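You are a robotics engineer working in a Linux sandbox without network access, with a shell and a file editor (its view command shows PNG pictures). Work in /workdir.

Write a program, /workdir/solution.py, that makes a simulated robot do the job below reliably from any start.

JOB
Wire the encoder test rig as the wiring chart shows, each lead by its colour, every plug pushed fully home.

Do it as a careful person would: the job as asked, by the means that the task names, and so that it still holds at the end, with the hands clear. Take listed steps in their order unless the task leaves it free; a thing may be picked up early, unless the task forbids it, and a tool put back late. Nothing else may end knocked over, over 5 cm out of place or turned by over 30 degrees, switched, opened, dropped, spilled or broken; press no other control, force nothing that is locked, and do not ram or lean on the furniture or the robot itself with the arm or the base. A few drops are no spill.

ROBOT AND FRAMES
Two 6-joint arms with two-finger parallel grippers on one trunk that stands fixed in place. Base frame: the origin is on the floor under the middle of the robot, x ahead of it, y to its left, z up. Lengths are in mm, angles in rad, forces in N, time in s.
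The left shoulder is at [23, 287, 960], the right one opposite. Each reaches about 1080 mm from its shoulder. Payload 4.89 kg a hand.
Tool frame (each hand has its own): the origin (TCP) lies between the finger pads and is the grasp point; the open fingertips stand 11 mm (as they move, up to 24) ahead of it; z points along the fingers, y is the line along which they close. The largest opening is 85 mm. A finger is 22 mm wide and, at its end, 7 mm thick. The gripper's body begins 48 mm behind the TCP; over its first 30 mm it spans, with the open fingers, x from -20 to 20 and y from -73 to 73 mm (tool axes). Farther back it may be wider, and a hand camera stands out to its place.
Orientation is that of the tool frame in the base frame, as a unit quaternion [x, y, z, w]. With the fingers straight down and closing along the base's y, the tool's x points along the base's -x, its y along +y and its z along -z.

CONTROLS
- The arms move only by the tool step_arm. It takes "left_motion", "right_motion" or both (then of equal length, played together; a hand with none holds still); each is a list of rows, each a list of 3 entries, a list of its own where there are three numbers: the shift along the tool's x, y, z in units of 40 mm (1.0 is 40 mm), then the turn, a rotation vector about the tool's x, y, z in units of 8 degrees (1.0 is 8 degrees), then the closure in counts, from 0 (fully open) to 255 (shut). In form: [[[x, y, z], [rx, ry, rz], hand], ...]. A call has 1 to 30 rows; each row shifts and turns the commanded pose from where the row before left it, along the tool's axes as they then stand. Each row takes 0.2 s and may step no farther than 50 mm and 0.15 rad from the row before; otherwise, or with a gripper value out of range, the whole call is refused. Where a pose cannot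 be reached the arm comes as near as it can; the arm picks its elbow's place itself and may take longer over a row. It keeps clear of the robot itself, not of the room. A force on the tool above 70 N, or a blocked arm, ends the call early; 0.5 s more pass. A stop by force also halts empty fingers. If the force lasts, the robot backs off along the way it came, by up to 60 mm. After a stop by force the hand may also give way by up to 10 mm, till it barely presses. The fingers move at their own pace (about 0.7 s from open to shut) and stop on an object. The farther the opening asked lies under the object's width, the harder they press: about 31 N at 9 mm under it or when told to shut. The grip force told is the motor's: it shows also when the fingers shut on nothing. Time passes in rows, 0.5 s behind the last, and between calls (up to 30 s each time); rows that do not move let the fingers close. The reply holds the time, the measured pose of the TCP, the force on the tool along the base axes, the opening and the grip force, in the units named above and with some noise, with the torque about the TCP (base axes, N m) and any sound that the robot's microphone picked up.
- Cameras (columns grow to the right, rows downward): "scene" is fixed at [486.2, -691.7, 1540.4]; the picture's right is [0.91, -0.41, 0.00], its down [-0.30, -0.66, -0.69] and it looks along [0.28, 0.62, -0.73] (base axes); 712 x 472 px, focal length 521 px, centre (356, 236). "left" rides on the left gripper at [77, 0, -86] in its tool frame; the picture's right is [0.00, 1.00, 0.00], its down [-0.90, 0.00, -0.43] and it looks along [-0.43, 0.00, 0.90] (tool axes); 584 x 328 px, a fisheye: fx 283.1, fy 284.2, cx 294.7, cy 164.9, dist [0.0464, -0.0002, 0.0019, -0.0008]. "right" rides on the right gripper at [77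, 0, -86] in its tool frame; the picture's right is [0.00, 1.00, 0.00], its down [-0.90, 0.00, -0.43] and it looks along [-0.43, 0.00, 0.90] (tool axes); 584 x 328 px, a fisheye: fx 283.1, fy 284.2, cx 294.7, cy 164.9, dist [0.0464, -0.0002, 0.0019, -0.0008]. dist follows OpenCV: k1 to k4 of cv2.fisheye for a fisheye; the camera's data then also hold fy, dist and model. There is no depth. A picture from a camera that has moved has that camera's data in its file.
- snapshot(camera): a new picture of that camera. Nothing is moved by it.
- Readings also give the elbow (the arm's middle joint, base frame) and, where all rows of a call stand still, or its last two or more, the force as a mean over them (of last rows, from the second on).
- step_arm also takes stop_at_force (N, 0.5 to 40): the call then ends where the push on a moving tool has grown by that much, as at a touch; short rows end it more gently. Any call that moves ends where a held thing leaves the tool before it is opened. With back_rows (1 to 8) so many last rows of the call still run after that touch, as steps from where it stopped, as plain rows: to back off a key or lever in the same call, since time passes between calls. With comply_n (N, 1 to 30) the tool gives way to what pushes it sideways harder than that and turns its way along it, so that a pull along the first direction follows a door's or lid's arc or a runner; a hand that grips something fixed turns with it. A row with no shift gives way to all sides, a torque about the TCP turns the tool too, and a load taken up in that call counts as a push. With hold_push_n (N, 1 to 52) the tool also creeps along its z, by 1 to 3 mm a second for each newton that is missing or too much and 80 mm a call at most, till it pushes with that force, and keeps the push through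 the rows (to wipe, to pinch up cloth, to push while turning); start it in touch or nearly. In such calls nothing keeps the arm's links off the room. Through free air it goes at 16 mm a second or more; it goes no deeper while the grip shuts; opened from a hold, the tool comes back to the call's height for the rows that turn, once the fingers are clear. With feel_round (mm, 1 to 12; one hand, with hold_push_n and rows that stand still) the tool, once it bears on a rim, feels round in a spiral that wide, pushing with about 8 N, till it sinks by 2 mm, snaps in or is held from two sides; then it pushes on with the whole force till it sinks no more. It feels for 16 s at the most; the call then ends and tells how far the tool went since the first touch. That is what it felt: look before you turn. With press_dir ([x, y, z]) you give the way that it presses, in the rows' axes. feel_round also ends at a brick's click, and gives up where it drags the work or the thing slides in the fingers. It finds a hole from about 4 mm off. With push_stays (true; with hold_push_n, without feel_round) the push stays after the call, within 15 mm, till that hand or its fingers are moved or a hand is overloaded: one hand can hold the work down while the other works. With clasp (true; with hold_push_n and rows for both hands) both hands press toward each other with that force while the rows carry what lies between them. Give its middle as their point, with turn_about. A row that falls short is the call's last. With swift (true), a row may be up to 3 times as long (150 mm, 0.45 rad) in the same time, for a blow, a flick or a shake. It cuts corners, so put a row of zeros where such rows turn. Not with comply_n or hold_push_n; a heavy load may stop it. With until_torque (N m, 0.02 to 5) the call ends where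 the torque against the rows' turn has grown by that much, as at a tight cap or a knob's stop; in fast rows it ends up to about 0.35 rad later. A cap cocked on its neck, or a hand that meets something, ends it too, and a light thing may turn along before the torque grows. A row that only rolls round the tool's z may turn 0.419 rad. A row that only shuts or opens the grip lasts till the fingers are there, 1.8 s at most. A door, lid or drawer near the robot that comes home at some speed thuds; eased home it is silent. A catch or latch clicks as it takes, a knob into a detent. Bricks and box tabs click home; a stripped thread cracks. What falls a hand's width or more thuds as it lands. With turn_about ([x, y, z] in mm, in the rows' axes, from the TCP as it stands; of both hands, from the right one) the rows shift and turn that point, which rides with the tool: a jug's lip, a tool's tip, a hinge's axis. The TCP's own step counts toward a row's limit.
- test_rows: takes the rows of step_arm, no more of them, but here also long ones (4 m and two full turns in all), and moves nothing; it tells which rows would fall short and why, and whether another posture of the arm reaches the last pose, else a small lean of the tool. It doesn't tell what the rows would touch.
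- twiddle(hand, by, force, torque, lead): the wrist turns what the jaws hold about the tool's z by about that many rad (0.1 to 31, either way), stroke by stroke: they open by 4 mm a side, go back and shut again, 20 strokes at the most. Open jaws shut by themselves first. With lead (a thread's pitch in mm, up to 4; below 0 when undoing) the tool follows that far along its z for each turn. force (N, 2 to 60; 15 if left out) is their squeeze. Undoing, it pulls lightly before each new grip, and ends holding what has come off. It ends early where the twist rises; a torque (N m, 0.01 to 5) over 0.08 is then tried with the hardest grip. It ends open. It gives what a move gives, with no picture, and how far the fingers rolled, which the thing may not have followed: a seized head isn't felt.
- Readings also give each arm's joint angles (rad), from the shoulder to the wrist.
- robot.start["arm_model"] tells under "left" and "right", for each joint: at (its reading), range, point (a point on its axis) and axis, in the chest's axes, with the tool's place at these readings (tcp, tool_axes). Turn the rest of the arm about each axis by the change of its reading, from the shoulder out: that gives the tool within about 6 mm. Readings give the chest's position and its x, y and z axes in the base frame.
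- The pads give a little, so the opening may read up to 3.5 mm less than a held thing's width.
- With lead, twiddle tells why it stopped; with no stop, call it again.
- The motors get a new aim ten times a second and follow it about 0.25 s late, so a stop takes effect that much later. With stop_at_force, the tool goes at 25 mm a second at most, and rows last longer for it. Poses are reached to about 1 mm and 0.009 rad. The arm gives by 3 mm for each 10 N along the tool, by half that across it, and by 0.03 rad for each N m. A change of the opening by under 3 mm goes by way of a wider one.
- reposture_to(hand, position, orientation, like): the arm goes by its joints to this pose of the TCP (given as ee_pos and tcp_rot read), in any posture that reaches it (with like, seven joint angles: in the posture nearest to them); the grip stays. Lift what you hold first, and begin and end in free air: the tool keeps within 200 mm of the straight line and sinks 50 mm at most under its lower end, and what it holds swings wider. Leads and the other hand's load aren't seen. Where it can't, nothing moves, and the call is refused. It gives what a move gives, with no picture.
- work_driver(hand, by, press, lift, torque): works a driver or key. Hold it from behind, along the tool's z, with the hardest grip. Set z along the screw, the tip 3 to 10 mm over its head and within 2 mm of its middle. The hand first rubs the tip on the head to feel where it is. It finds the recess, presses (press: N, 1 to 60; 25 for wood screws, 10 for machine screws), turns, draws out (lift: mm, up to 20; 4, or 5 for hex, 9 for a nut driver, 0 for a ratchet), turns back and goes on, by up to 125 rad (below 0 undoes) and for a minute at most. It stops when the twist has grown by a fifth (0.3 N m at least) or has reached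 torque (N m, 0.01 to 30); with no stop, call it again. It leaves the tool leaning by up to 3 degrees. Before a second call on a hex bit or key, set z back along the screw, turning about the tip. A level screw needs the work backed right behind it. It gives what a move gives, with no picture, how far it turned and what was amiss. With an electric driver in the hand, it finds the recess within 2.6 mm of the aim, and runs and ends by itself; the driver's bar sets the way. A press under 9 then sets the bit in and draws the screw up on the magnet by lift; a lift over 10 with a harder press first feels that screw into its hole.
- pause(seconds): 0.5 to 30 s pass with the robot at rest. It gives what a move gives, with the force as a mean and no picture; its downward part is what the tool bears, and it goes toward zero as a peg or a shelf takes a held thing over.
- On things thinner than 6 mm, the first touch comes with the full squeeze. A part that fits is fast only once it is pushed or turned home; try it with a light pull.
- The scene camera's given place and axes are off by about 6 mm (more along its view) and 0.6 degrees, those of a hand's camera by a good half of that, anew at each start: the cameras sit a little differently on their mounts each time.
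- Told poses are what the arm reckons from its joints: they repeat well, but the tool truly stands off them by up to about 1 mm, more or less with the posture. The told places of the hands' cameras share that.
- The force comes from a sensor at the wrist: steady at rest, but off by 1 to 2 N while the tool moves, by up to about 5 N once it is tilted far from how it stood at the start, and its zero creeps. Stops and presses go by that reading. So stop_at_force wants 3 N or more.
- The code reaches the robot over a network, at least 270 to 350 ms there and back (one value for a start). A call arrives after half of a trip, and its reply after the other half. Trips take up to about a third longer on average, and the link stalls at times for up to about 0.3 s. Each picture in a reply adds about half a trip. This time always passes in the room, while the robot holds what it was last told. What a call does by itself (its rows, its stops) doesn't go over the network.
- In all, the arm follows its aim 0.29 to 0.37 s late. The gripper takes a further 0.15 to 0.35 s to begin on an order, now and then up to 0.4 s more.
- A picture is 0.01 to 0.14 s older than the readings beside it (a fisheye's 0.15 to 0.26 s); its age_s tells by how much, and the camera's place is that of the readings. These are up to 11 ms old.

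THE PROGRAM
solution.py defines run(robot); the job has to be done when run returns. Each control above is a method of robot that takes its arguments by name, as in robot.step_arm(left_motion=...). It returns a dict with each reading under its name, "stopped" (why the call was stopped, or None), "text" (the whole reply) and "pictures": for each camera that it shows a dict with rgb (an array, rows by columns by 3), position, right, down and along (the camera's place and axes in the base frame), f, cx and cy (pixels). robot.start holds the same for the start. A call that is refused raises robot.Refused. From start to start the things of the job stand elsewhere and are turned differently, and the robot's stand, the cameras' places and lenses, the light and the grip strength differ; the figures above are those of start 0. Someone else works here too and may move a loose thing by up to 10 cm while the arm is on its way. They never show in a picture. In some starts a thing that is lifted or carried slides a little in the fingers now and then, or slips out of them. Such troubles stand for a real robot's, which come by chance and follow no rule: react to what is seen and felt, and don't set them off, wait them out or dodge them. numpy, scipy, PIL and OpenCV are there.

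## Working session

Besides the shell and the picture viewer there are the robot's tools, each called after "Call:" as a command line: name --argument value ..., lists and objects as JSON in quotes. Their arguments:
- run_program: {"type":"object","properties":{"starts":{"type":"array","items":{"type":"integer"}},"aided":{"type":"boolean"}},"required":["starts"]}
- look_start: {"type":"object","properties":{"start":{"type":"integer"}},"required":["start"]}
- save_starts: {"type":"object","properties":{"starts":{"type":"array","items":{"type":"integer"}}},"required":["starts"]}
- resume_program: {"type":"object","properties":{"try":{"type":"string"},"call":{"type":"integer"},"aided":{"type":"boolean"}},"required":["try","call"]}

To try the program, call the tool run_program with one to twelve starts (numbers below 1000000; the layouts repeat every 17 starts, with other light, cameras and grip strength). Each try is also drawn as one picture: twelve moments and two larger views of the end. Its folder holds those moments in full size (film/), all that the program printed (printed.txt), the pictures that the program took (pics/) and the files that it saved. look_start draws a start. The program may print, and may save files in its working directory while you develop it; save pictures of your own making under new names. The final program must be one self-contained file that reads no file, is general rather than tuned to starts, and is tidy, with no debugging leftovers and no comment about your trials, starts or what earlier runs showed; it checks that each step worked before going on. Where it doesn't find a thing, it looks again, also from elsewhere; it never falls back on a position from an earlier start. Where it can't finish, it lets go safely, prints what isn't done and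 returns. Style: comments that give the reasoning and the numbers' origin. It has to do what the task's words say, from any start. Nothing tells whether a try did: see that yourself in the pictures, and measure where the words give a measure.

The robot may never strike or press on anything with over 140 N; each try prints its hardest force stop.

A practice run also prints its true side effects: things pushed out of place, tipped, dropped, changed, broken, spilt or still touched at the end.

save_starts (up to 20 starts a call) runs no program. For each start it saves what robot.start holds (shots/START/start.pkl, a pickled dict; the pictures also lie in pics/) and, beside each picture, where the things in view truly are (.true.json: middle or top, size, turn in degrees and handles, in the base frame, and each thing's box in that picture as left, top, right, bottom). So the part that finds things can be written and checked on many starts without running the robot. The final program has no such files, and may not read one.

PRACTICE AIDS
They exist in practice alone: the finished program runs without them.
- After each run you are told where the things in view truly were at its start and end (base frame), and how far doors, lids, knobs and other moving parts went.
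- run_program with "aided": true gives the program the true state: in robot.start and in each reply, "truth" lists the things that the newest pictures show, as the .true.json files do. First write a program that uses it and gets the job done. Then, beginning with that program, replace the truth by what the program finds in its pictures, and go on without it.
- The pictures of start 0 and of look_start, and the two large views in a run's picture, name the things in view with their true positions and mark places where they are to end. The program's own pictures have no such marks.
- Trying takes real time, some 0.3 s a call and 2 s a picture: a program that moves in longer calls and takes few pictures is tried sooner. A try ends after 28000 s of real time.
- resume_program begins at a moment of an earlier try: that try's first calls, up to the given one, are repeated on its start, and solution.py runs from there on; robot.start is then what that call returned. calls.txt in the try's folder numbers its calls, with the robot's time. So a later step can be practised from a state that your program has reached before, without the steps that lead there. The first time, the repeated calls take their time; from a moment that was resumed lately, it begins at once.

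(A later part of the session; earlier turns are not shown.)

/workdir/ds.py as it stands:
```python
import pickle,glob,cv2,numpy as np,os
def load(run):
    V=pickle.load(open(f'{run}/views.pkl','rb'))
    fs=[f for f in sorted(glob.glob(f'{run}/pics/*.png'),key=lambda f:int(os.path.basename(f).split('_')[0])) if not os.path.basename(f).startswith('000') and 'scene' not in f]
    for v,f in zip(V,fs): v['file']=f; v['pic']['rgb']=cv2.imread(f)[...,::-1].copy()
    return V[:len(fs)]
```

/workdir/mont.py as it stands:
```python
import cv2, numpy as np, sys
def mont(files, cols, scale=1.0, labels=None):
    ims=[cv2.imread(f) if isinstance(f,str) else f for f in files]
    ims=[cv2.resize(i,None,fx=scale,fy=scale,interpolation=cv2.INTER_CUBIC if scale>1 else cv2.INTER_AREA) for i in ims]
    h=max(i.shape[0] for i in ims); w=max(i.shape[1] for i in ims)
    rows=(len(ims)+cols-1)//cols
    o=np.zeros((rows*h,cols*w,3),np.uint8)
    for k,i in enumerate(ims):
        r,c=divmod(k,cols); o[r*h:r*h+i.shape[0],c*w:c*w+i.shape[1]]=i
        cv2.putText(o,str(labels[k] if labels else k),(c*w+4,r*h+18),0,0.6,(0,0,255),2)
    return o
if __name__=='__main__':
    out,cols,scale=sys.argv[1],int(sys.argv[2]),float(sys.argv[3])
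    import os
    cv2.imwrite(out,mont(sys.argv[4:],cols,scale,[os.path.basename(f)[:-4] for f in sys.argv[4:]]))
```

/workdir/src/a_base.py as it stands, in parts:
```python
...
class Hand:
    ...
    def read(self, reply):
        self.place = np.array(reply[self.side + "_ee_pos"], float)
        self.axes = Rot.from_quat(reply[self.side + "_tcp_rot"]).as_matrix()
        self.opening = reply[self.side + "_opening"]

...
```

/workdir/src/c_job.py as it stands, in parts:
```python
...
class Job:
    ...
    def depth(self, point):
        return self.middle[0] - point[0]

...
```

```bash
cd /workdir; cat > summ.sh <<'E'
#!/bin/sh
for d in "$@"; do echo "== $d maps $(ls $d/map* 2>/dev/null | wc -l) draws $(grep -c DRAW $d/log.txt) shifts $(grep -c SHIFT $d/log.txt) connects $(grep -c CONNECT $d/log.txt) depth $(grep -c 'depth ' $d/log.txt) calib $(grep -c calib $d/log.txt) proud $(grep '  check' $d/log.txt | awk '{print $6}' | sort -g | sed -n '1p;$p' | tr '\n' ' ') minscore $(grep '  check' $d/log.txt | awk '{print $4}' | sort -g | head -1)";  grep "FAIL\|BAD\|SEARCH\|NUDGE\|REACH\|MEND\|depth.*False" $d/log.txt | cut -c1-170; awk '/  near/ && ($2<0.8 || $0 !~ /\[\]$/) {print}' $d/log.txt | tr -s ' ' | tr '\n' ';'; echo; done
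E
chmod +x summ.sh; ./summ.sh runs/012*
cat > ends.py <<'E'
import ds,sys,cv2
from mont import mont
ims=[];L=[]
for r in sys.argv[2:]:
    V=ds.load(r); T=[v for v in V if v['tag']=='check'][-4:]
    T.sort(key=lambda v:v['place'][1])
    for v in (T[1],T[2]) : ims.append(v['pic']['rgb'][...,::-1]); L.append(r[-4:])
cv2.imwrite(sys.argv[1],mont(ims,4,.85,L))
E
python3 ends.py v/a.png runs/012_start3403 runs/012_start3406 runs/012_start3416 runs/012_start3421 runs/012_start3401 runs/012_start3405
```

```text
== runs/012_start3401 maps 26 draws 3 shifts 4 connects 12 depth 16 calib 2 proud -1.39 2.9  minscore 0.73
  depth [11.44  0.27  0.67] False
  depth2 [11.84  0.07  0.57] False
  depth [11.04  0.27  0.47] False
  depth2 [11.94  0.27  0.47] False
  depth [ 2.34 -0.43 -1.63] False
  depth [11.14  0.77  0.57] False
  depth2 [11.84  0.77  0.37] False
  depth [11.44 -0.23  0.37] False
  depth2 [12.14 -0.03  0.47] False
MEND 11 2.898555844794373
 near 0.79 [-0.42 -0.28 -0.12] [];
== runs/012_start3403 maps 40 draws 8 shifts 5 connects 14 depth 20 calib 2 proud -1.46 0.64  minscore 0.81
  BADGRIP 10.8
  depth [ 2.81  0.59 -1.11] False
  depth [9.91 0.09 2.39] False
  depth2 [9.91 0.19 2.29] False
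  depth [ 2.61  0.39 -2.51] False
  depth [9.61 0.29 1.99] False
  depth2 [9.71 0.39 1.99] False
  depth [ 2.71 -1.61 -0.41] False
  depth [ 2.81  2.59 -1.21] False
  depth [ 2.91 -1.61 -1.41] False
  depth [ 9.91 -0.11  2.19] False
  depth2 [9.91 0.09 2.09] False
  FAILED True 12.0
SEARCH green 1
SEARCH green 2
SEARCH green 3
SEARCH black 1
SEARCH black 2
 near 0.85 [0.42 1.44 0. ] ['green']; near 0.93 [ 0.28 0.97 -0. ] ['black'];
== runs/012_start3405 maps 27 draws 4 shifts 4 connects 12 depth 12 calib 2 proud -1.82 0.76  minscore 0.72
SEARCH green 1

== runs/012_start3406 maps 30 draws 4 shifts 4 connects 13 depth 20 calib 2 proud -1.43 0.74  minscore 0.82
SEARCH black 1
SEARCH black 2
  depth [10.86  0.27  0.26] False
  depth2 [11.36  0.27  0.56] False
  depth [10.66 -0.33  0.76] False
  depth2 [10.86 -0.23  1.06] False
  depth [ 1.66  0.17 -2.74] False
  depth [2.06 2.67 0.76] False
  depth [10.76 -0.53  0.36] False
  depth2 [11.16 -0.73  0.36] False
  depth [ 1.76  2.17 -2.14] False
  depth [ 1.86 -2.13 -1.54] False
  depth [1.76 0.67 3.86] False
  FAILED True 12.3
SEARCH black 3

== runs/012_start3407 maps 23 draws 3 shifts 3 connects 12 depth 12 calib 2 proud -1.59 0.08  minscore 0.78

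== runs/012_start3408 maps 23 draws 2 shifts 4 connects 12 depth 12 calib 2 proud -1.78 0.77  minscore 0.83
  depth [13.59  0.32  0.28] False
 near 0.52 [-1.34 2.81 -0.05] [];
== runs/012_start3410 maps 26 draws 3 shifts 3 connects 12 depth 12 calib 2 proud -2.1 1.06  minscore 0.78
SEARCH black 1
SEARCH black 2

== runs/012_start3412 maps 24 draws 2 shifts 3 connects 12 depth 12 calib 2 proud -1.67 0.67  minscore 0.79

== runs/012_start3413 maps 28 draws 5 shifts 4 connects 12 depth 12 calib 2 proud -1.45 0.61  minscore 0.81
  BADGRIP 10.8

== runs/012_start3415 maps 25 draws 3 shifts 4 connects 12 depth 12 calib 2 proud -2.06 0.17  minscore 0.73

== runs/012_start3416 maps 24 draws 3 shifts 3 connects 12 depth 12 calib 2 proud -1.79 0.97  minscore 0.72
 near 0.78 [ 0.03 -2. 0.24] []; near 0.79 [0. 0. 0.] [];
== runs/012_start3421 maps 37 draws 5 shifts 4 connects 12 depth 12 calib 2 proud -1.57 0.39  minscore 0.79
SEARCH blue 1
SEARCH blue 2
SEARCH blue 3
SEARCH black 1
SEARCH black 2
SEARCH black 3
 near 0.78 [-1.02 1.72 0.12] [];
```

View /workdir/v/a.png

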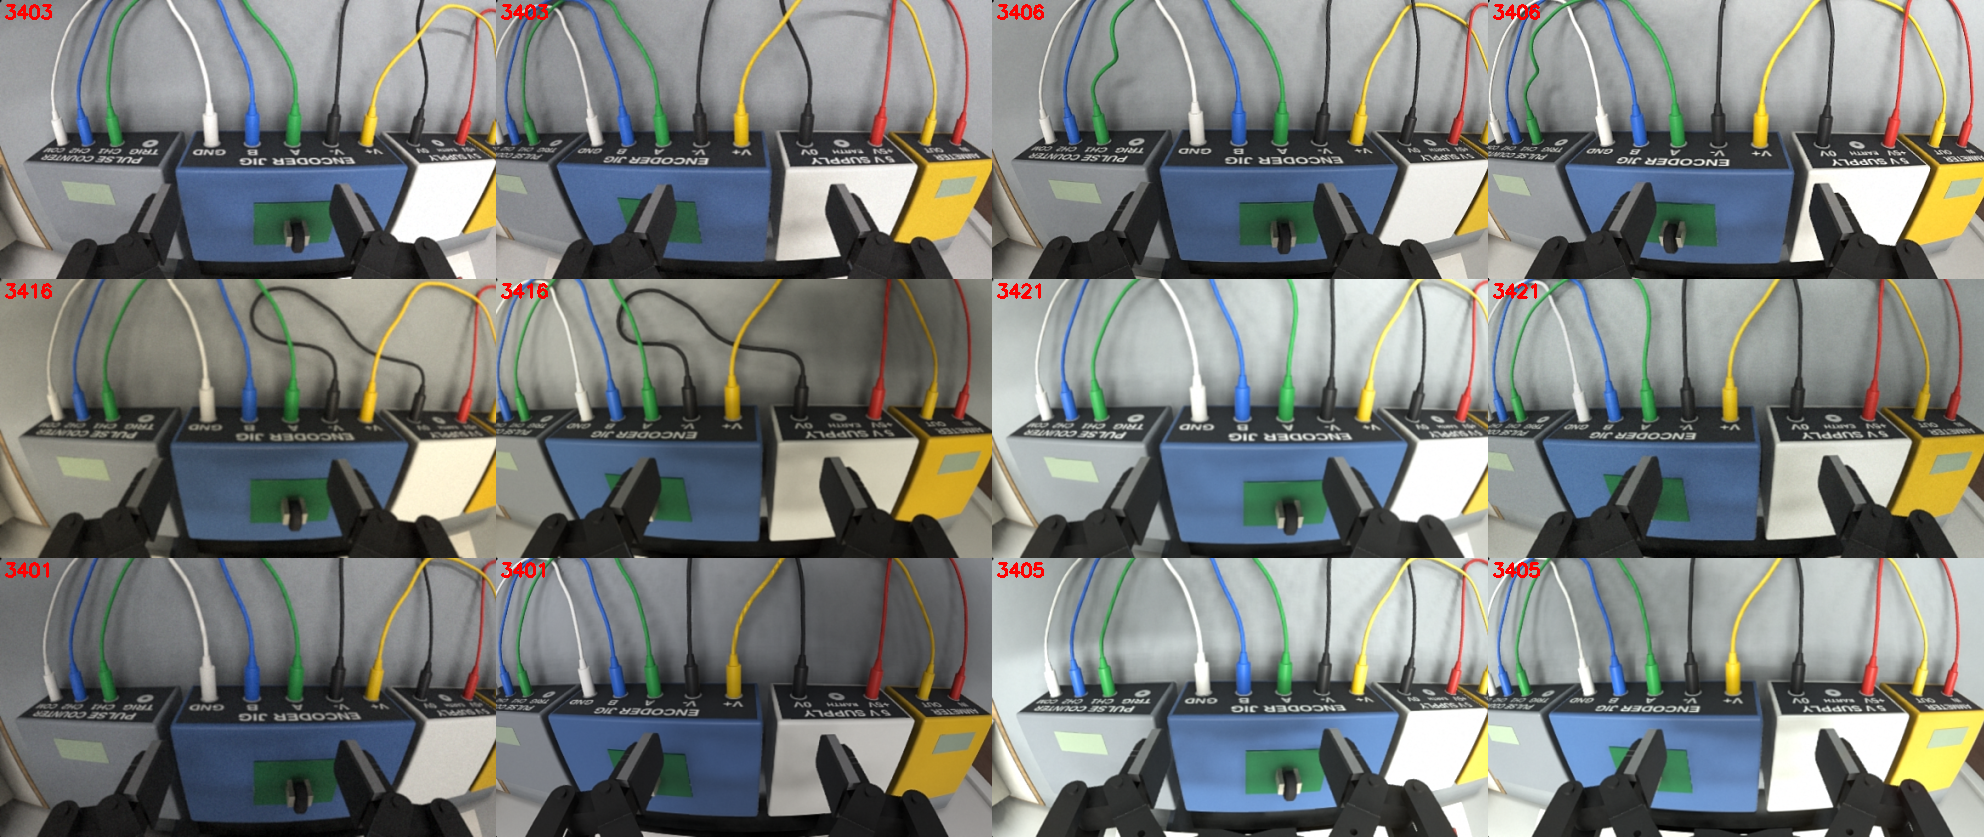

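```bash
cd /workdir && show(){ n=$(grep -n "$2" runs/012_start$1/log.txt | head -1 | cut -d: -f1); sed -n "$((n-$3)),$((n+$4))p" runs/012_start$1/log.txt | cut -c1-210 | sed 's/stopped in row//; s/(right hand): //; s/(left hand): //; s/the force on the tool changed by as much as was asked; the commanded pose now l.\{0,3\}/FORCE/' | tr -s ' '; }; echo 3401; show 3401 "depth.*False" 16 8; show 3401 MEND 0 9; echo 3403; show 3403 "depth.*False" 16 9; echo 3406; show 3406 "depth.*False" 16 4; echo BADGRIP; show 3403 BADGRIP 9 1;  show 3413 BADGRIP 9 1
```

```text
3401
 map 12 [('yellow', [516.0, 438.0], 0, 'free', {}), ('yellow', [532.0, 354.0], 0, 'free', {}), ('green', [544.0, -95.0], -66, 'free', {}), ('blue', [560.0, -160.0], -1, 'free', {}), ('blue', [559.0, -242.0], -
 order ('green', 'black', 'blue', 'yellow') -0.51 []
 go l [ 520. 450. 1000.] err [ 0. 0.5 -0.1] [ 0. -6. 2.] F [-0.1, 0.3, -0.6] o 83.2 t 393.3 
CONNECT green CH1 right [543.63 -95.27 -1.14]
 go r [540.6 -88.6 834.2] err [-0.5 -0.2 -1.6] [-5. 1. 0.] F [-0.1, -0.2, -0.5] o 17.9 t 397.0 
 view 47 near green real 786
 near 0.93 [ 0.75 -2.24 -0. ] []
 go r [541.4 -90.9 788.2] err [-0.2 -0.6 0.5] [4. 3. 4.] F [-0.4, 0.5, -0.8] o 17.9 t 398.8 
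 go r [541.4 -90.9 762.2] err [0.2 0.6 4. ] F [0.3, 0.0, 0.6] o 17.9 t 401.6 10 the force on the tool changed by as much as was asked; the commanded pose now 
 touch 0.0
 go r [541.6 -90.3 766.7] err [ 0. 0. -0.4] F [-0.2, -0.5, -0.3] o 12.3 t 403.9 
 go r [ 697.9 -128.3 792.4] err [ 0.1 -0.4 -0.1] F [-0.2, 0.2, -0.2] o 12.3 t 413.3 
 view 48 mouth real 825
 rings []
 go r [ 699.9 -128.3 792.4] err [ 0. 0.4 -0.2] [4. 4. 0.] F [-0.6, 0.6, -0.2] o 12.3 t 415.1 
 go r [ 727.9 -128.3 792.4] err [-12.6 0.3 0.7] F [1.5, 2.8, -0.1] o 12.3 t 417.7 9 FORCE
 depth [11.44 0.27 0.67] False
 go r [ 729.3 -128. 793.1] err [-13.6 -0.2 -0.1] F [-1.1, 1.4, -0.5] o 12.3 t 419.8 5 FORCE
 depth2 [11.84 0.07 0.57] False
 go r [ 699.9 -128.2 793. ] err [ 0.2 0.1 -0.3] F [0.2, 0.4, 0.0] o 12.3 t 421.4 
 go r [ 699.9 -128.3 794.4] err [-0.4 -0.1 0.1] [ 0. -2. -2.] F [0.4, 0.4, 0.0] o 12.3 t 422.7 
 go r [ 727.9 -128.3 794.4] err [-13. 0.3 -1.5] F [3.4, 2.7, -2.4] o 12.3 t 425.3 9 FORCE
 depth [11.04 0.27 0.47] False
 go r [ 728.9 -128. 792.9] err [-13.1 0. 0. ] F [-0.5, 1.7, -1.2] o 12.3 t 427.1 5 FORCE
 depth2 [11.94 0.27 0.47] False
MEND 11 2.898555844794373
 go r [ 714.3 -128.3 822.1] err [ 0.4 0.2 -0.1] [-1. -4. -6.] F [-0.3, 0.8, -0.1] o 17.6 t 798.3 
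 go r [ 714.3 -128.3 792.1] err [-0.2 -0. 0. ] F [0.2, 0.9, 0.3] o 17.6 t 801.5 
 go r [ 714.1 -128.3 792.1] err [-0.1 0.3 0.1] F [-0.6, 2.6, -0.1] o 12.3 t 803.9 
 go r [ 726.9 -128. 792.2] err [-8.5 0.1 0. ] F [-1.3, 1.4, 0.3] o 12.3 t 806.1 7 FORCEap
 go r [ 718.3 -127.9 792.2] err [0. 0. 0.] F [-0.1, 0.9, 0.1] o 18.5 t 807.7 
 go r [ 718.3 -127.9 822.2] err [ 0.3 -0.2 0.4] F [0.0, 0.5, -0.5] o 18.5 t 809.1 
 map 25 []
 go r [ 718.6 -128.1 855.1] err [-0.6 -0.2 -0.9] F [-0.7, 0.9, -0.1] o 18.5 t 810.3 
 go r [ 727.3 -164.3 875.1] err [ 0.7 -0.1 0.6] [ 0. 2. -4.] F [-0.3, 0.7, -0.3] o 83.2 t 812.8 
3403
 view 42 top real 595
 map 12 [('yellow', [668.0, 256.0], 0, 'free', {}), ('yellow', [683.0, 170.0], 0, 'free', {}), ('green', [663.0, -150.0], 10, 'BLK', {}), ('green', [652.0, -197.0], 23, 'BLK', {}), ('blue', [813.0, -450.0], 38
 order ('black', 'white', 'green', 'blue', 'yellow') -0.09 [('blue', 'black'), ('blue', 'white'), ('green', 'black'), ('green', 'white'), ('white', 'black')]
CONNECT black 0V right [ 686.13 -173.46 -0.59]
 go r [ 680.1 -169.4 833.9] err [ 0.5 0.3 -0.7] [ 3. -0. 2.] F [1.4, -0.1, -0.5] o 18.1 t 311.0 
 view 43 near black real 603
 near 0.9 [ 0.86 -0. -0.01] []
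 go r [ 681. -169.4 787.9] err [-0.2 0.1 0.3] [ 2. -0. -1.] F [1.0, -0.1, -0.6] o 18.1 t 313.1 
 go r [ 681. -169.4 761.9] err [ 0.3 -0.2 3.9] F [1.3, 0.7, 0.1] o 18.1 t 316.0 10 the force on the tool changed by as much as was asked; the commanded pose now 
 touch -0.1
 go r [ 681.3 -169.6 766.3] err [ 0. 0. -0.4] F [1.4, 0.1, -0.2] o 12.0 t 318.1 
 go r [848.2 -31.8 792. ] err [-0.6 0.6 0.4] F [0.4, -0.5, -0.8] o 12.0 t 330.4 
 view 44 mouth real 652
 rings [0.1]
 go r [850.2 -31.7 792. ] err [ 0.3 -1. 0.4] [-2. -0. -0.] F [0.8, 0.1, -1.4] o 12.0 t 332.3 
 go r [878.2 -31.7 792. ] err [-21.2 0.6 -1.1] F [-0.4, 0.4, -0.8] o 12.0 t 334.4 6 FORCE
 depth [ 2.81 0.59 -1.11] False
 go r [850.2 -31.1 790.9] err [0.6 0. 0.4] F [0.7, -0.2, -0.8] o 12.0 t 335.7 
 go r [850.2 -31.7 794. ] err [-0.4 -0. 0.8] [ 0. -2. 0.] F [0.9, 0.3, -0.9] o 12.0 t 337.1 
 go r [878.2 -31.7 794. ] err [-14.1 0.1 0.4] F [-1.3, -0.9, -0.6] o 12.0 t 339.5 8 FORCE
 depth [9.91 0.09 2.39] False
 go r [878.1 -31.6 794.4] err [-14. 0.1 -0.1] F [-2.0, -1.5, 0.3] o 12.0 t 341.4 4 FORCE
 depth2 [9.91 0.19 2.29] False
 go r [850.2 -31.5 794.3] err [ 0.8 0. -1. ] F [1.2, 0.2, -1.6] o 12.0 t 342.9 
 go r [850.2 -31.7 790. ] err [-0.4 -0.3 0.6] [ 0. -2. 0.] F [1.0, -0.3, -0.6] o 12.0 t 344.3 
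 go r [878.2 -31.7 790. ] err [-21.4 0.4 -0.5] F [-1.2, 0.1, -1.2] o 12.0 t 346.4 6 FORCE
3406
 map 10 [('red', [680.0, 104.0], 13, 'free', {}), ('red', [688.0, -43.0], -22, 'BLK', {}), ('yellow', [796.0, 251.0], 9, 'free', {}), ('yellow', [806.0, 166.0], 8, 'free', {}), ('green', [663.0, -169.0], -78, 
 order ('green', 'yellow', 'red', 'black', 'blue') -0.1 [('red', 'yellow')]
 go l [ 520. 450. 1000.] err [-1.4 -0.8 1.2] [-4. 0. 2.] F [0.3, -0.6, -0.3] o 84.0 t 312.4 
CONNECT green CH1 right [ 663.09 -168.75 -1.36]
 go r [ 661.6 -161.6 834.4] err [ 0.4 0.2 -0.9] [0. 1. 3.] F [0.3, 0.6, 0.3] o 17.9 t 316.5 
 view 43 near green real 634
 near 0.93 [ 0.43 -1.05 -0.01] []
 go r [ 662.1 -162.7 788.4] err [-0.1 0.3 0.1] [ 0. 2. -3.] F [0.8, 0.7, 0.7] o 17.9 t 318.6 
 go r [ 662.1 -162.7 762.4] err [ 0.3 -0.2 4. ] F [0.2, 0.3, 1.0] o 17.9 t 321.4 10 the force on the tool changed by as much as was asked; the commanded pose now 
 touch 0.0
 go r [ 662.4 -162.9 766.9] err [-1.3 -0.8 -0.6] F [0.2, 0.3, 0.5] o 12.3 t 324.4 
 go r [ 848.7 -227.4 792.6] err [0.3 0.3 0.1] F [-1.3, 0.6, 0.5] o 12.3 t 335.4 
 view 44 mouth real 685
 rings []
 go r [ 850.7 -227.4 792.6] err [-0. -0.3 0.2] [ 2. -2. 2.] F [-1.1, -0.1, 0.2] o 12.3 t 337.2 
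 go r [ 878.7 -227.4 792.6] err [-13.1 0.3 0.3] F [2.1, 0.4, 0.6] o 12.3 t 339.6 8 FORCE
 depth [10.86 0.27 0.26] False
 go r [ 879.6 -227.1 792.9] err [-13.5 0. 0.3] F [-0.5, -0.1, -0.3] o 12.3 t 341.4 5 FORCE
 depth2 [11.36 0.27 0.56] False
 go r [ 850.7 -227.1 793.2] err [ 0.2 -0.1 -1.1] F [0.1, 0.3, -0.5] o 12.3 t 342.9 
 go r [ 850.7 -227.4 794.6] err [-0.2 0.6 0.7] [ 2. -6. 4.] F [-0.3, 0.2, 0.1] o 12.3 t 344.2 
BADGRIP
 map 5 [('yellow', [668.0, 256.0], 0, 'free', {}), ('yellow', [683.0, 170.0], 0, 'free', {}), ('green', [786.0, -117.0], 22, 'free', {'black': 14}), ('green', [817.0, -195.0], 21, 'free', {}), ('blue', [813.0,
 order ('black', 'white', 'green', 'blue', 'yellow') 1.49 [('black', 'green'), ('blue', 'black'), ('blue', 'green'), ('blue', 'white'), ('green', 'black'), ('green', 'white'), ('white', 'black'), ('white', 'gr
DRAW green [ 817.13 -194.66 0.36] k 8 by 132.99018358945966 0.0 132.99018358945966
 go r [ 758.5 -217.7 832.1] err [ 0.1 -0.3 0.3] [-2. 2. -1.] F [0.8, 0.6, -0.1] o 10.8 t 201.9 
 view 31 near green real 374
 near 0.88 [ 0.2 -0.46 0. ] []
 go r [ 758.7 -218.2 786.1] err [0.5 0.2 0.4] [-2. 2. -1.] F [0.5, 0.5, -0.8] o 10.8 t 204.1 
 go r [ 758.7 -218.2 760.1] err [-0. 0.1 6.1] F [0.3, 0.3, 1.2] o 10.8 t 206.7 9 FORCE
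 touch 2.06
 BADGRIP 10.8
 go r [ 758.6 -217.9 766.1] err [0. 0. 0.] F [-0.2, 1.0, 1.8] o 18.1 t 208.4 
 map 5 [('yellow', [661.0, 230.0], -10, 'free', {}), ('yellow', [645.0, 148.0], -10, 'free', {}), ('green', [766.0, -38.0], -9, 'free', {}), ('green', [746.0, -120.0], -12, 'free', {}), ('blue', [789.0, -419.0
 order ('white', 'green', 'black', 'blue', 'yellow') 1.81 [('black', 'green'), ('blue', 'white'), ('green', 'white'), ('white', 'black'), ('white', 'blue'), ('yellow', 'green')]
DRAW black [ 661.75 -291.65 0.28] k 8 by 27.097369492520556 13.548684746260278 27.097369492520556
 go r [ 601.4 -309.7 831.7] err [ 0.2 -1.2 0.2] [-0. 2. 8.] F [0.2, 1.3, -0.3] o 10.8 t 191.9 
 view 31 near black real 362
 near 0.92 [ 0.14 -0.48 0.06] []
 go r [ 601.6 -310.4 785.7] err [ 0.1 -0.5 -0.2] [-3. -5. -3.] F [0.5, 1.1, 0.2] o 10.8 t 194.0 
 go r [ 601.6 -310.4 759.7] err [1. 0.6 5.9] F [-0.2, 1.4, 0.4] o 10.8 t 196.8 10 the force on the tool changed by as much as was asked; the commanded pose now 
 touch 1.86
 BADGRIP 10.8
 go r [ 602.6 -309.9 765.6] err [0. 0. 0.] F [0.1, 1.2, 0.5] o 18.0 t 198.6 
```

```bash
cd /workdir && cat > t16.py <<'E'
import ds,cv2
from mont import mont
ims=[];L=[]
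for r,ns in [('3401',[48]),('3403',[44]),('3406',[44])]:
    V=ds.load('runs/012_start'+r)
    for n in ns:
        m=[i for i,v in enumerate(V) if v['tag']=='mouth' and v['side']==V[n]['side'] and i!=n]
        for k in (n-1,n,min(m,key=lambda i:abs(i-n))):
            ims.append(cv2.resize(V[k]['pic']['rgb'][60:300,200:390,::-1],None,fx=2.2,fy=2.2,interpolation=cv2.INTER_CUBIC)); L.append(r+' %d'%k)
cv2.imwrite('v/a.png',mont(ims[0:3]+ims[3:5]+ims[5:9],5,.9,L))
E
python3 t16.py
```

```text
(no output)
```

View /workdir/v/a.png

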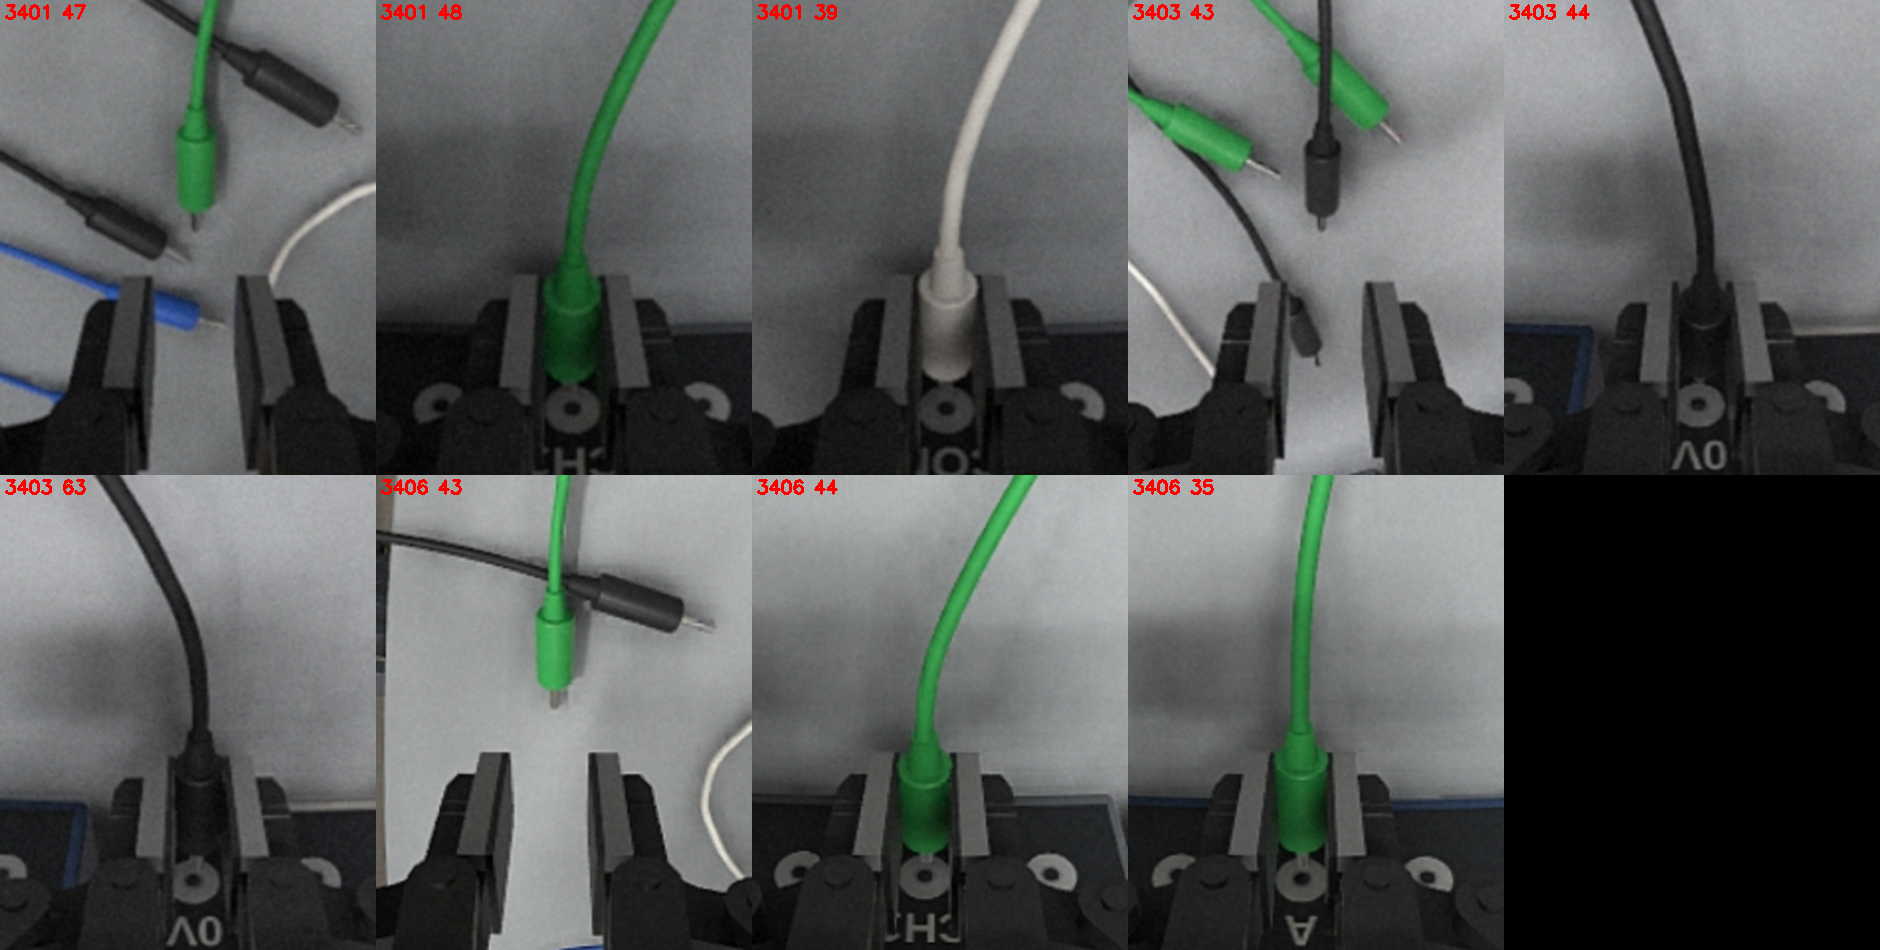

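```bash
cd /workdir && for r in 3403 3405 3406 3410 3421; do echo $r; grep -B1 "SEARCH" runs/012_start$r/log.txt | grep -v "^--" | sed 's/\[(.*//' | tr '\n' ' '; echo; done; python3 - <<'E'
import re,cv2
from mont import mont
ims=[];L=[]
for r in '3403 3405 3406 3410 3421'.split():
    T=open(f'runs/012_start{r}/log.txt').read().split('\n')
    for i,l in enumerate(T):
        if l.startswith('SEARCH') and l.endswith(' 1'):
            n=int(T[i-1].split()[1]); ims.append(f'runs/012_start{r}/map{n:02d}.jpg'); L.append(f'{r} {n} {l}')
cv2.imwrite('v/a.png',mont(ims,2,.92,L))
E
```

```text
3403
  map 13  SEARCH green 1   map 14  SEARCH green 2   map 15  SEARCH green 3   map 16  SEARCH black 1   map 17  SEARCH black 2 
3405
  map 17  SEARCH green 1 
3406
  map 8  SEARCH black 1   map 9  SEARCH black 2   map 11  SEARCH black 3 
3410
  map 7  SEARCH black 1   map 8  SEARCH black 2 
3421
  map 0  SEARCH blue 1   map 1  SEARCH blue 2   map 5  SEARCH blue 3   map 12  SEARCH black 1   map 13  SEARCH black 2   map 15  SEARCH black 3 
```

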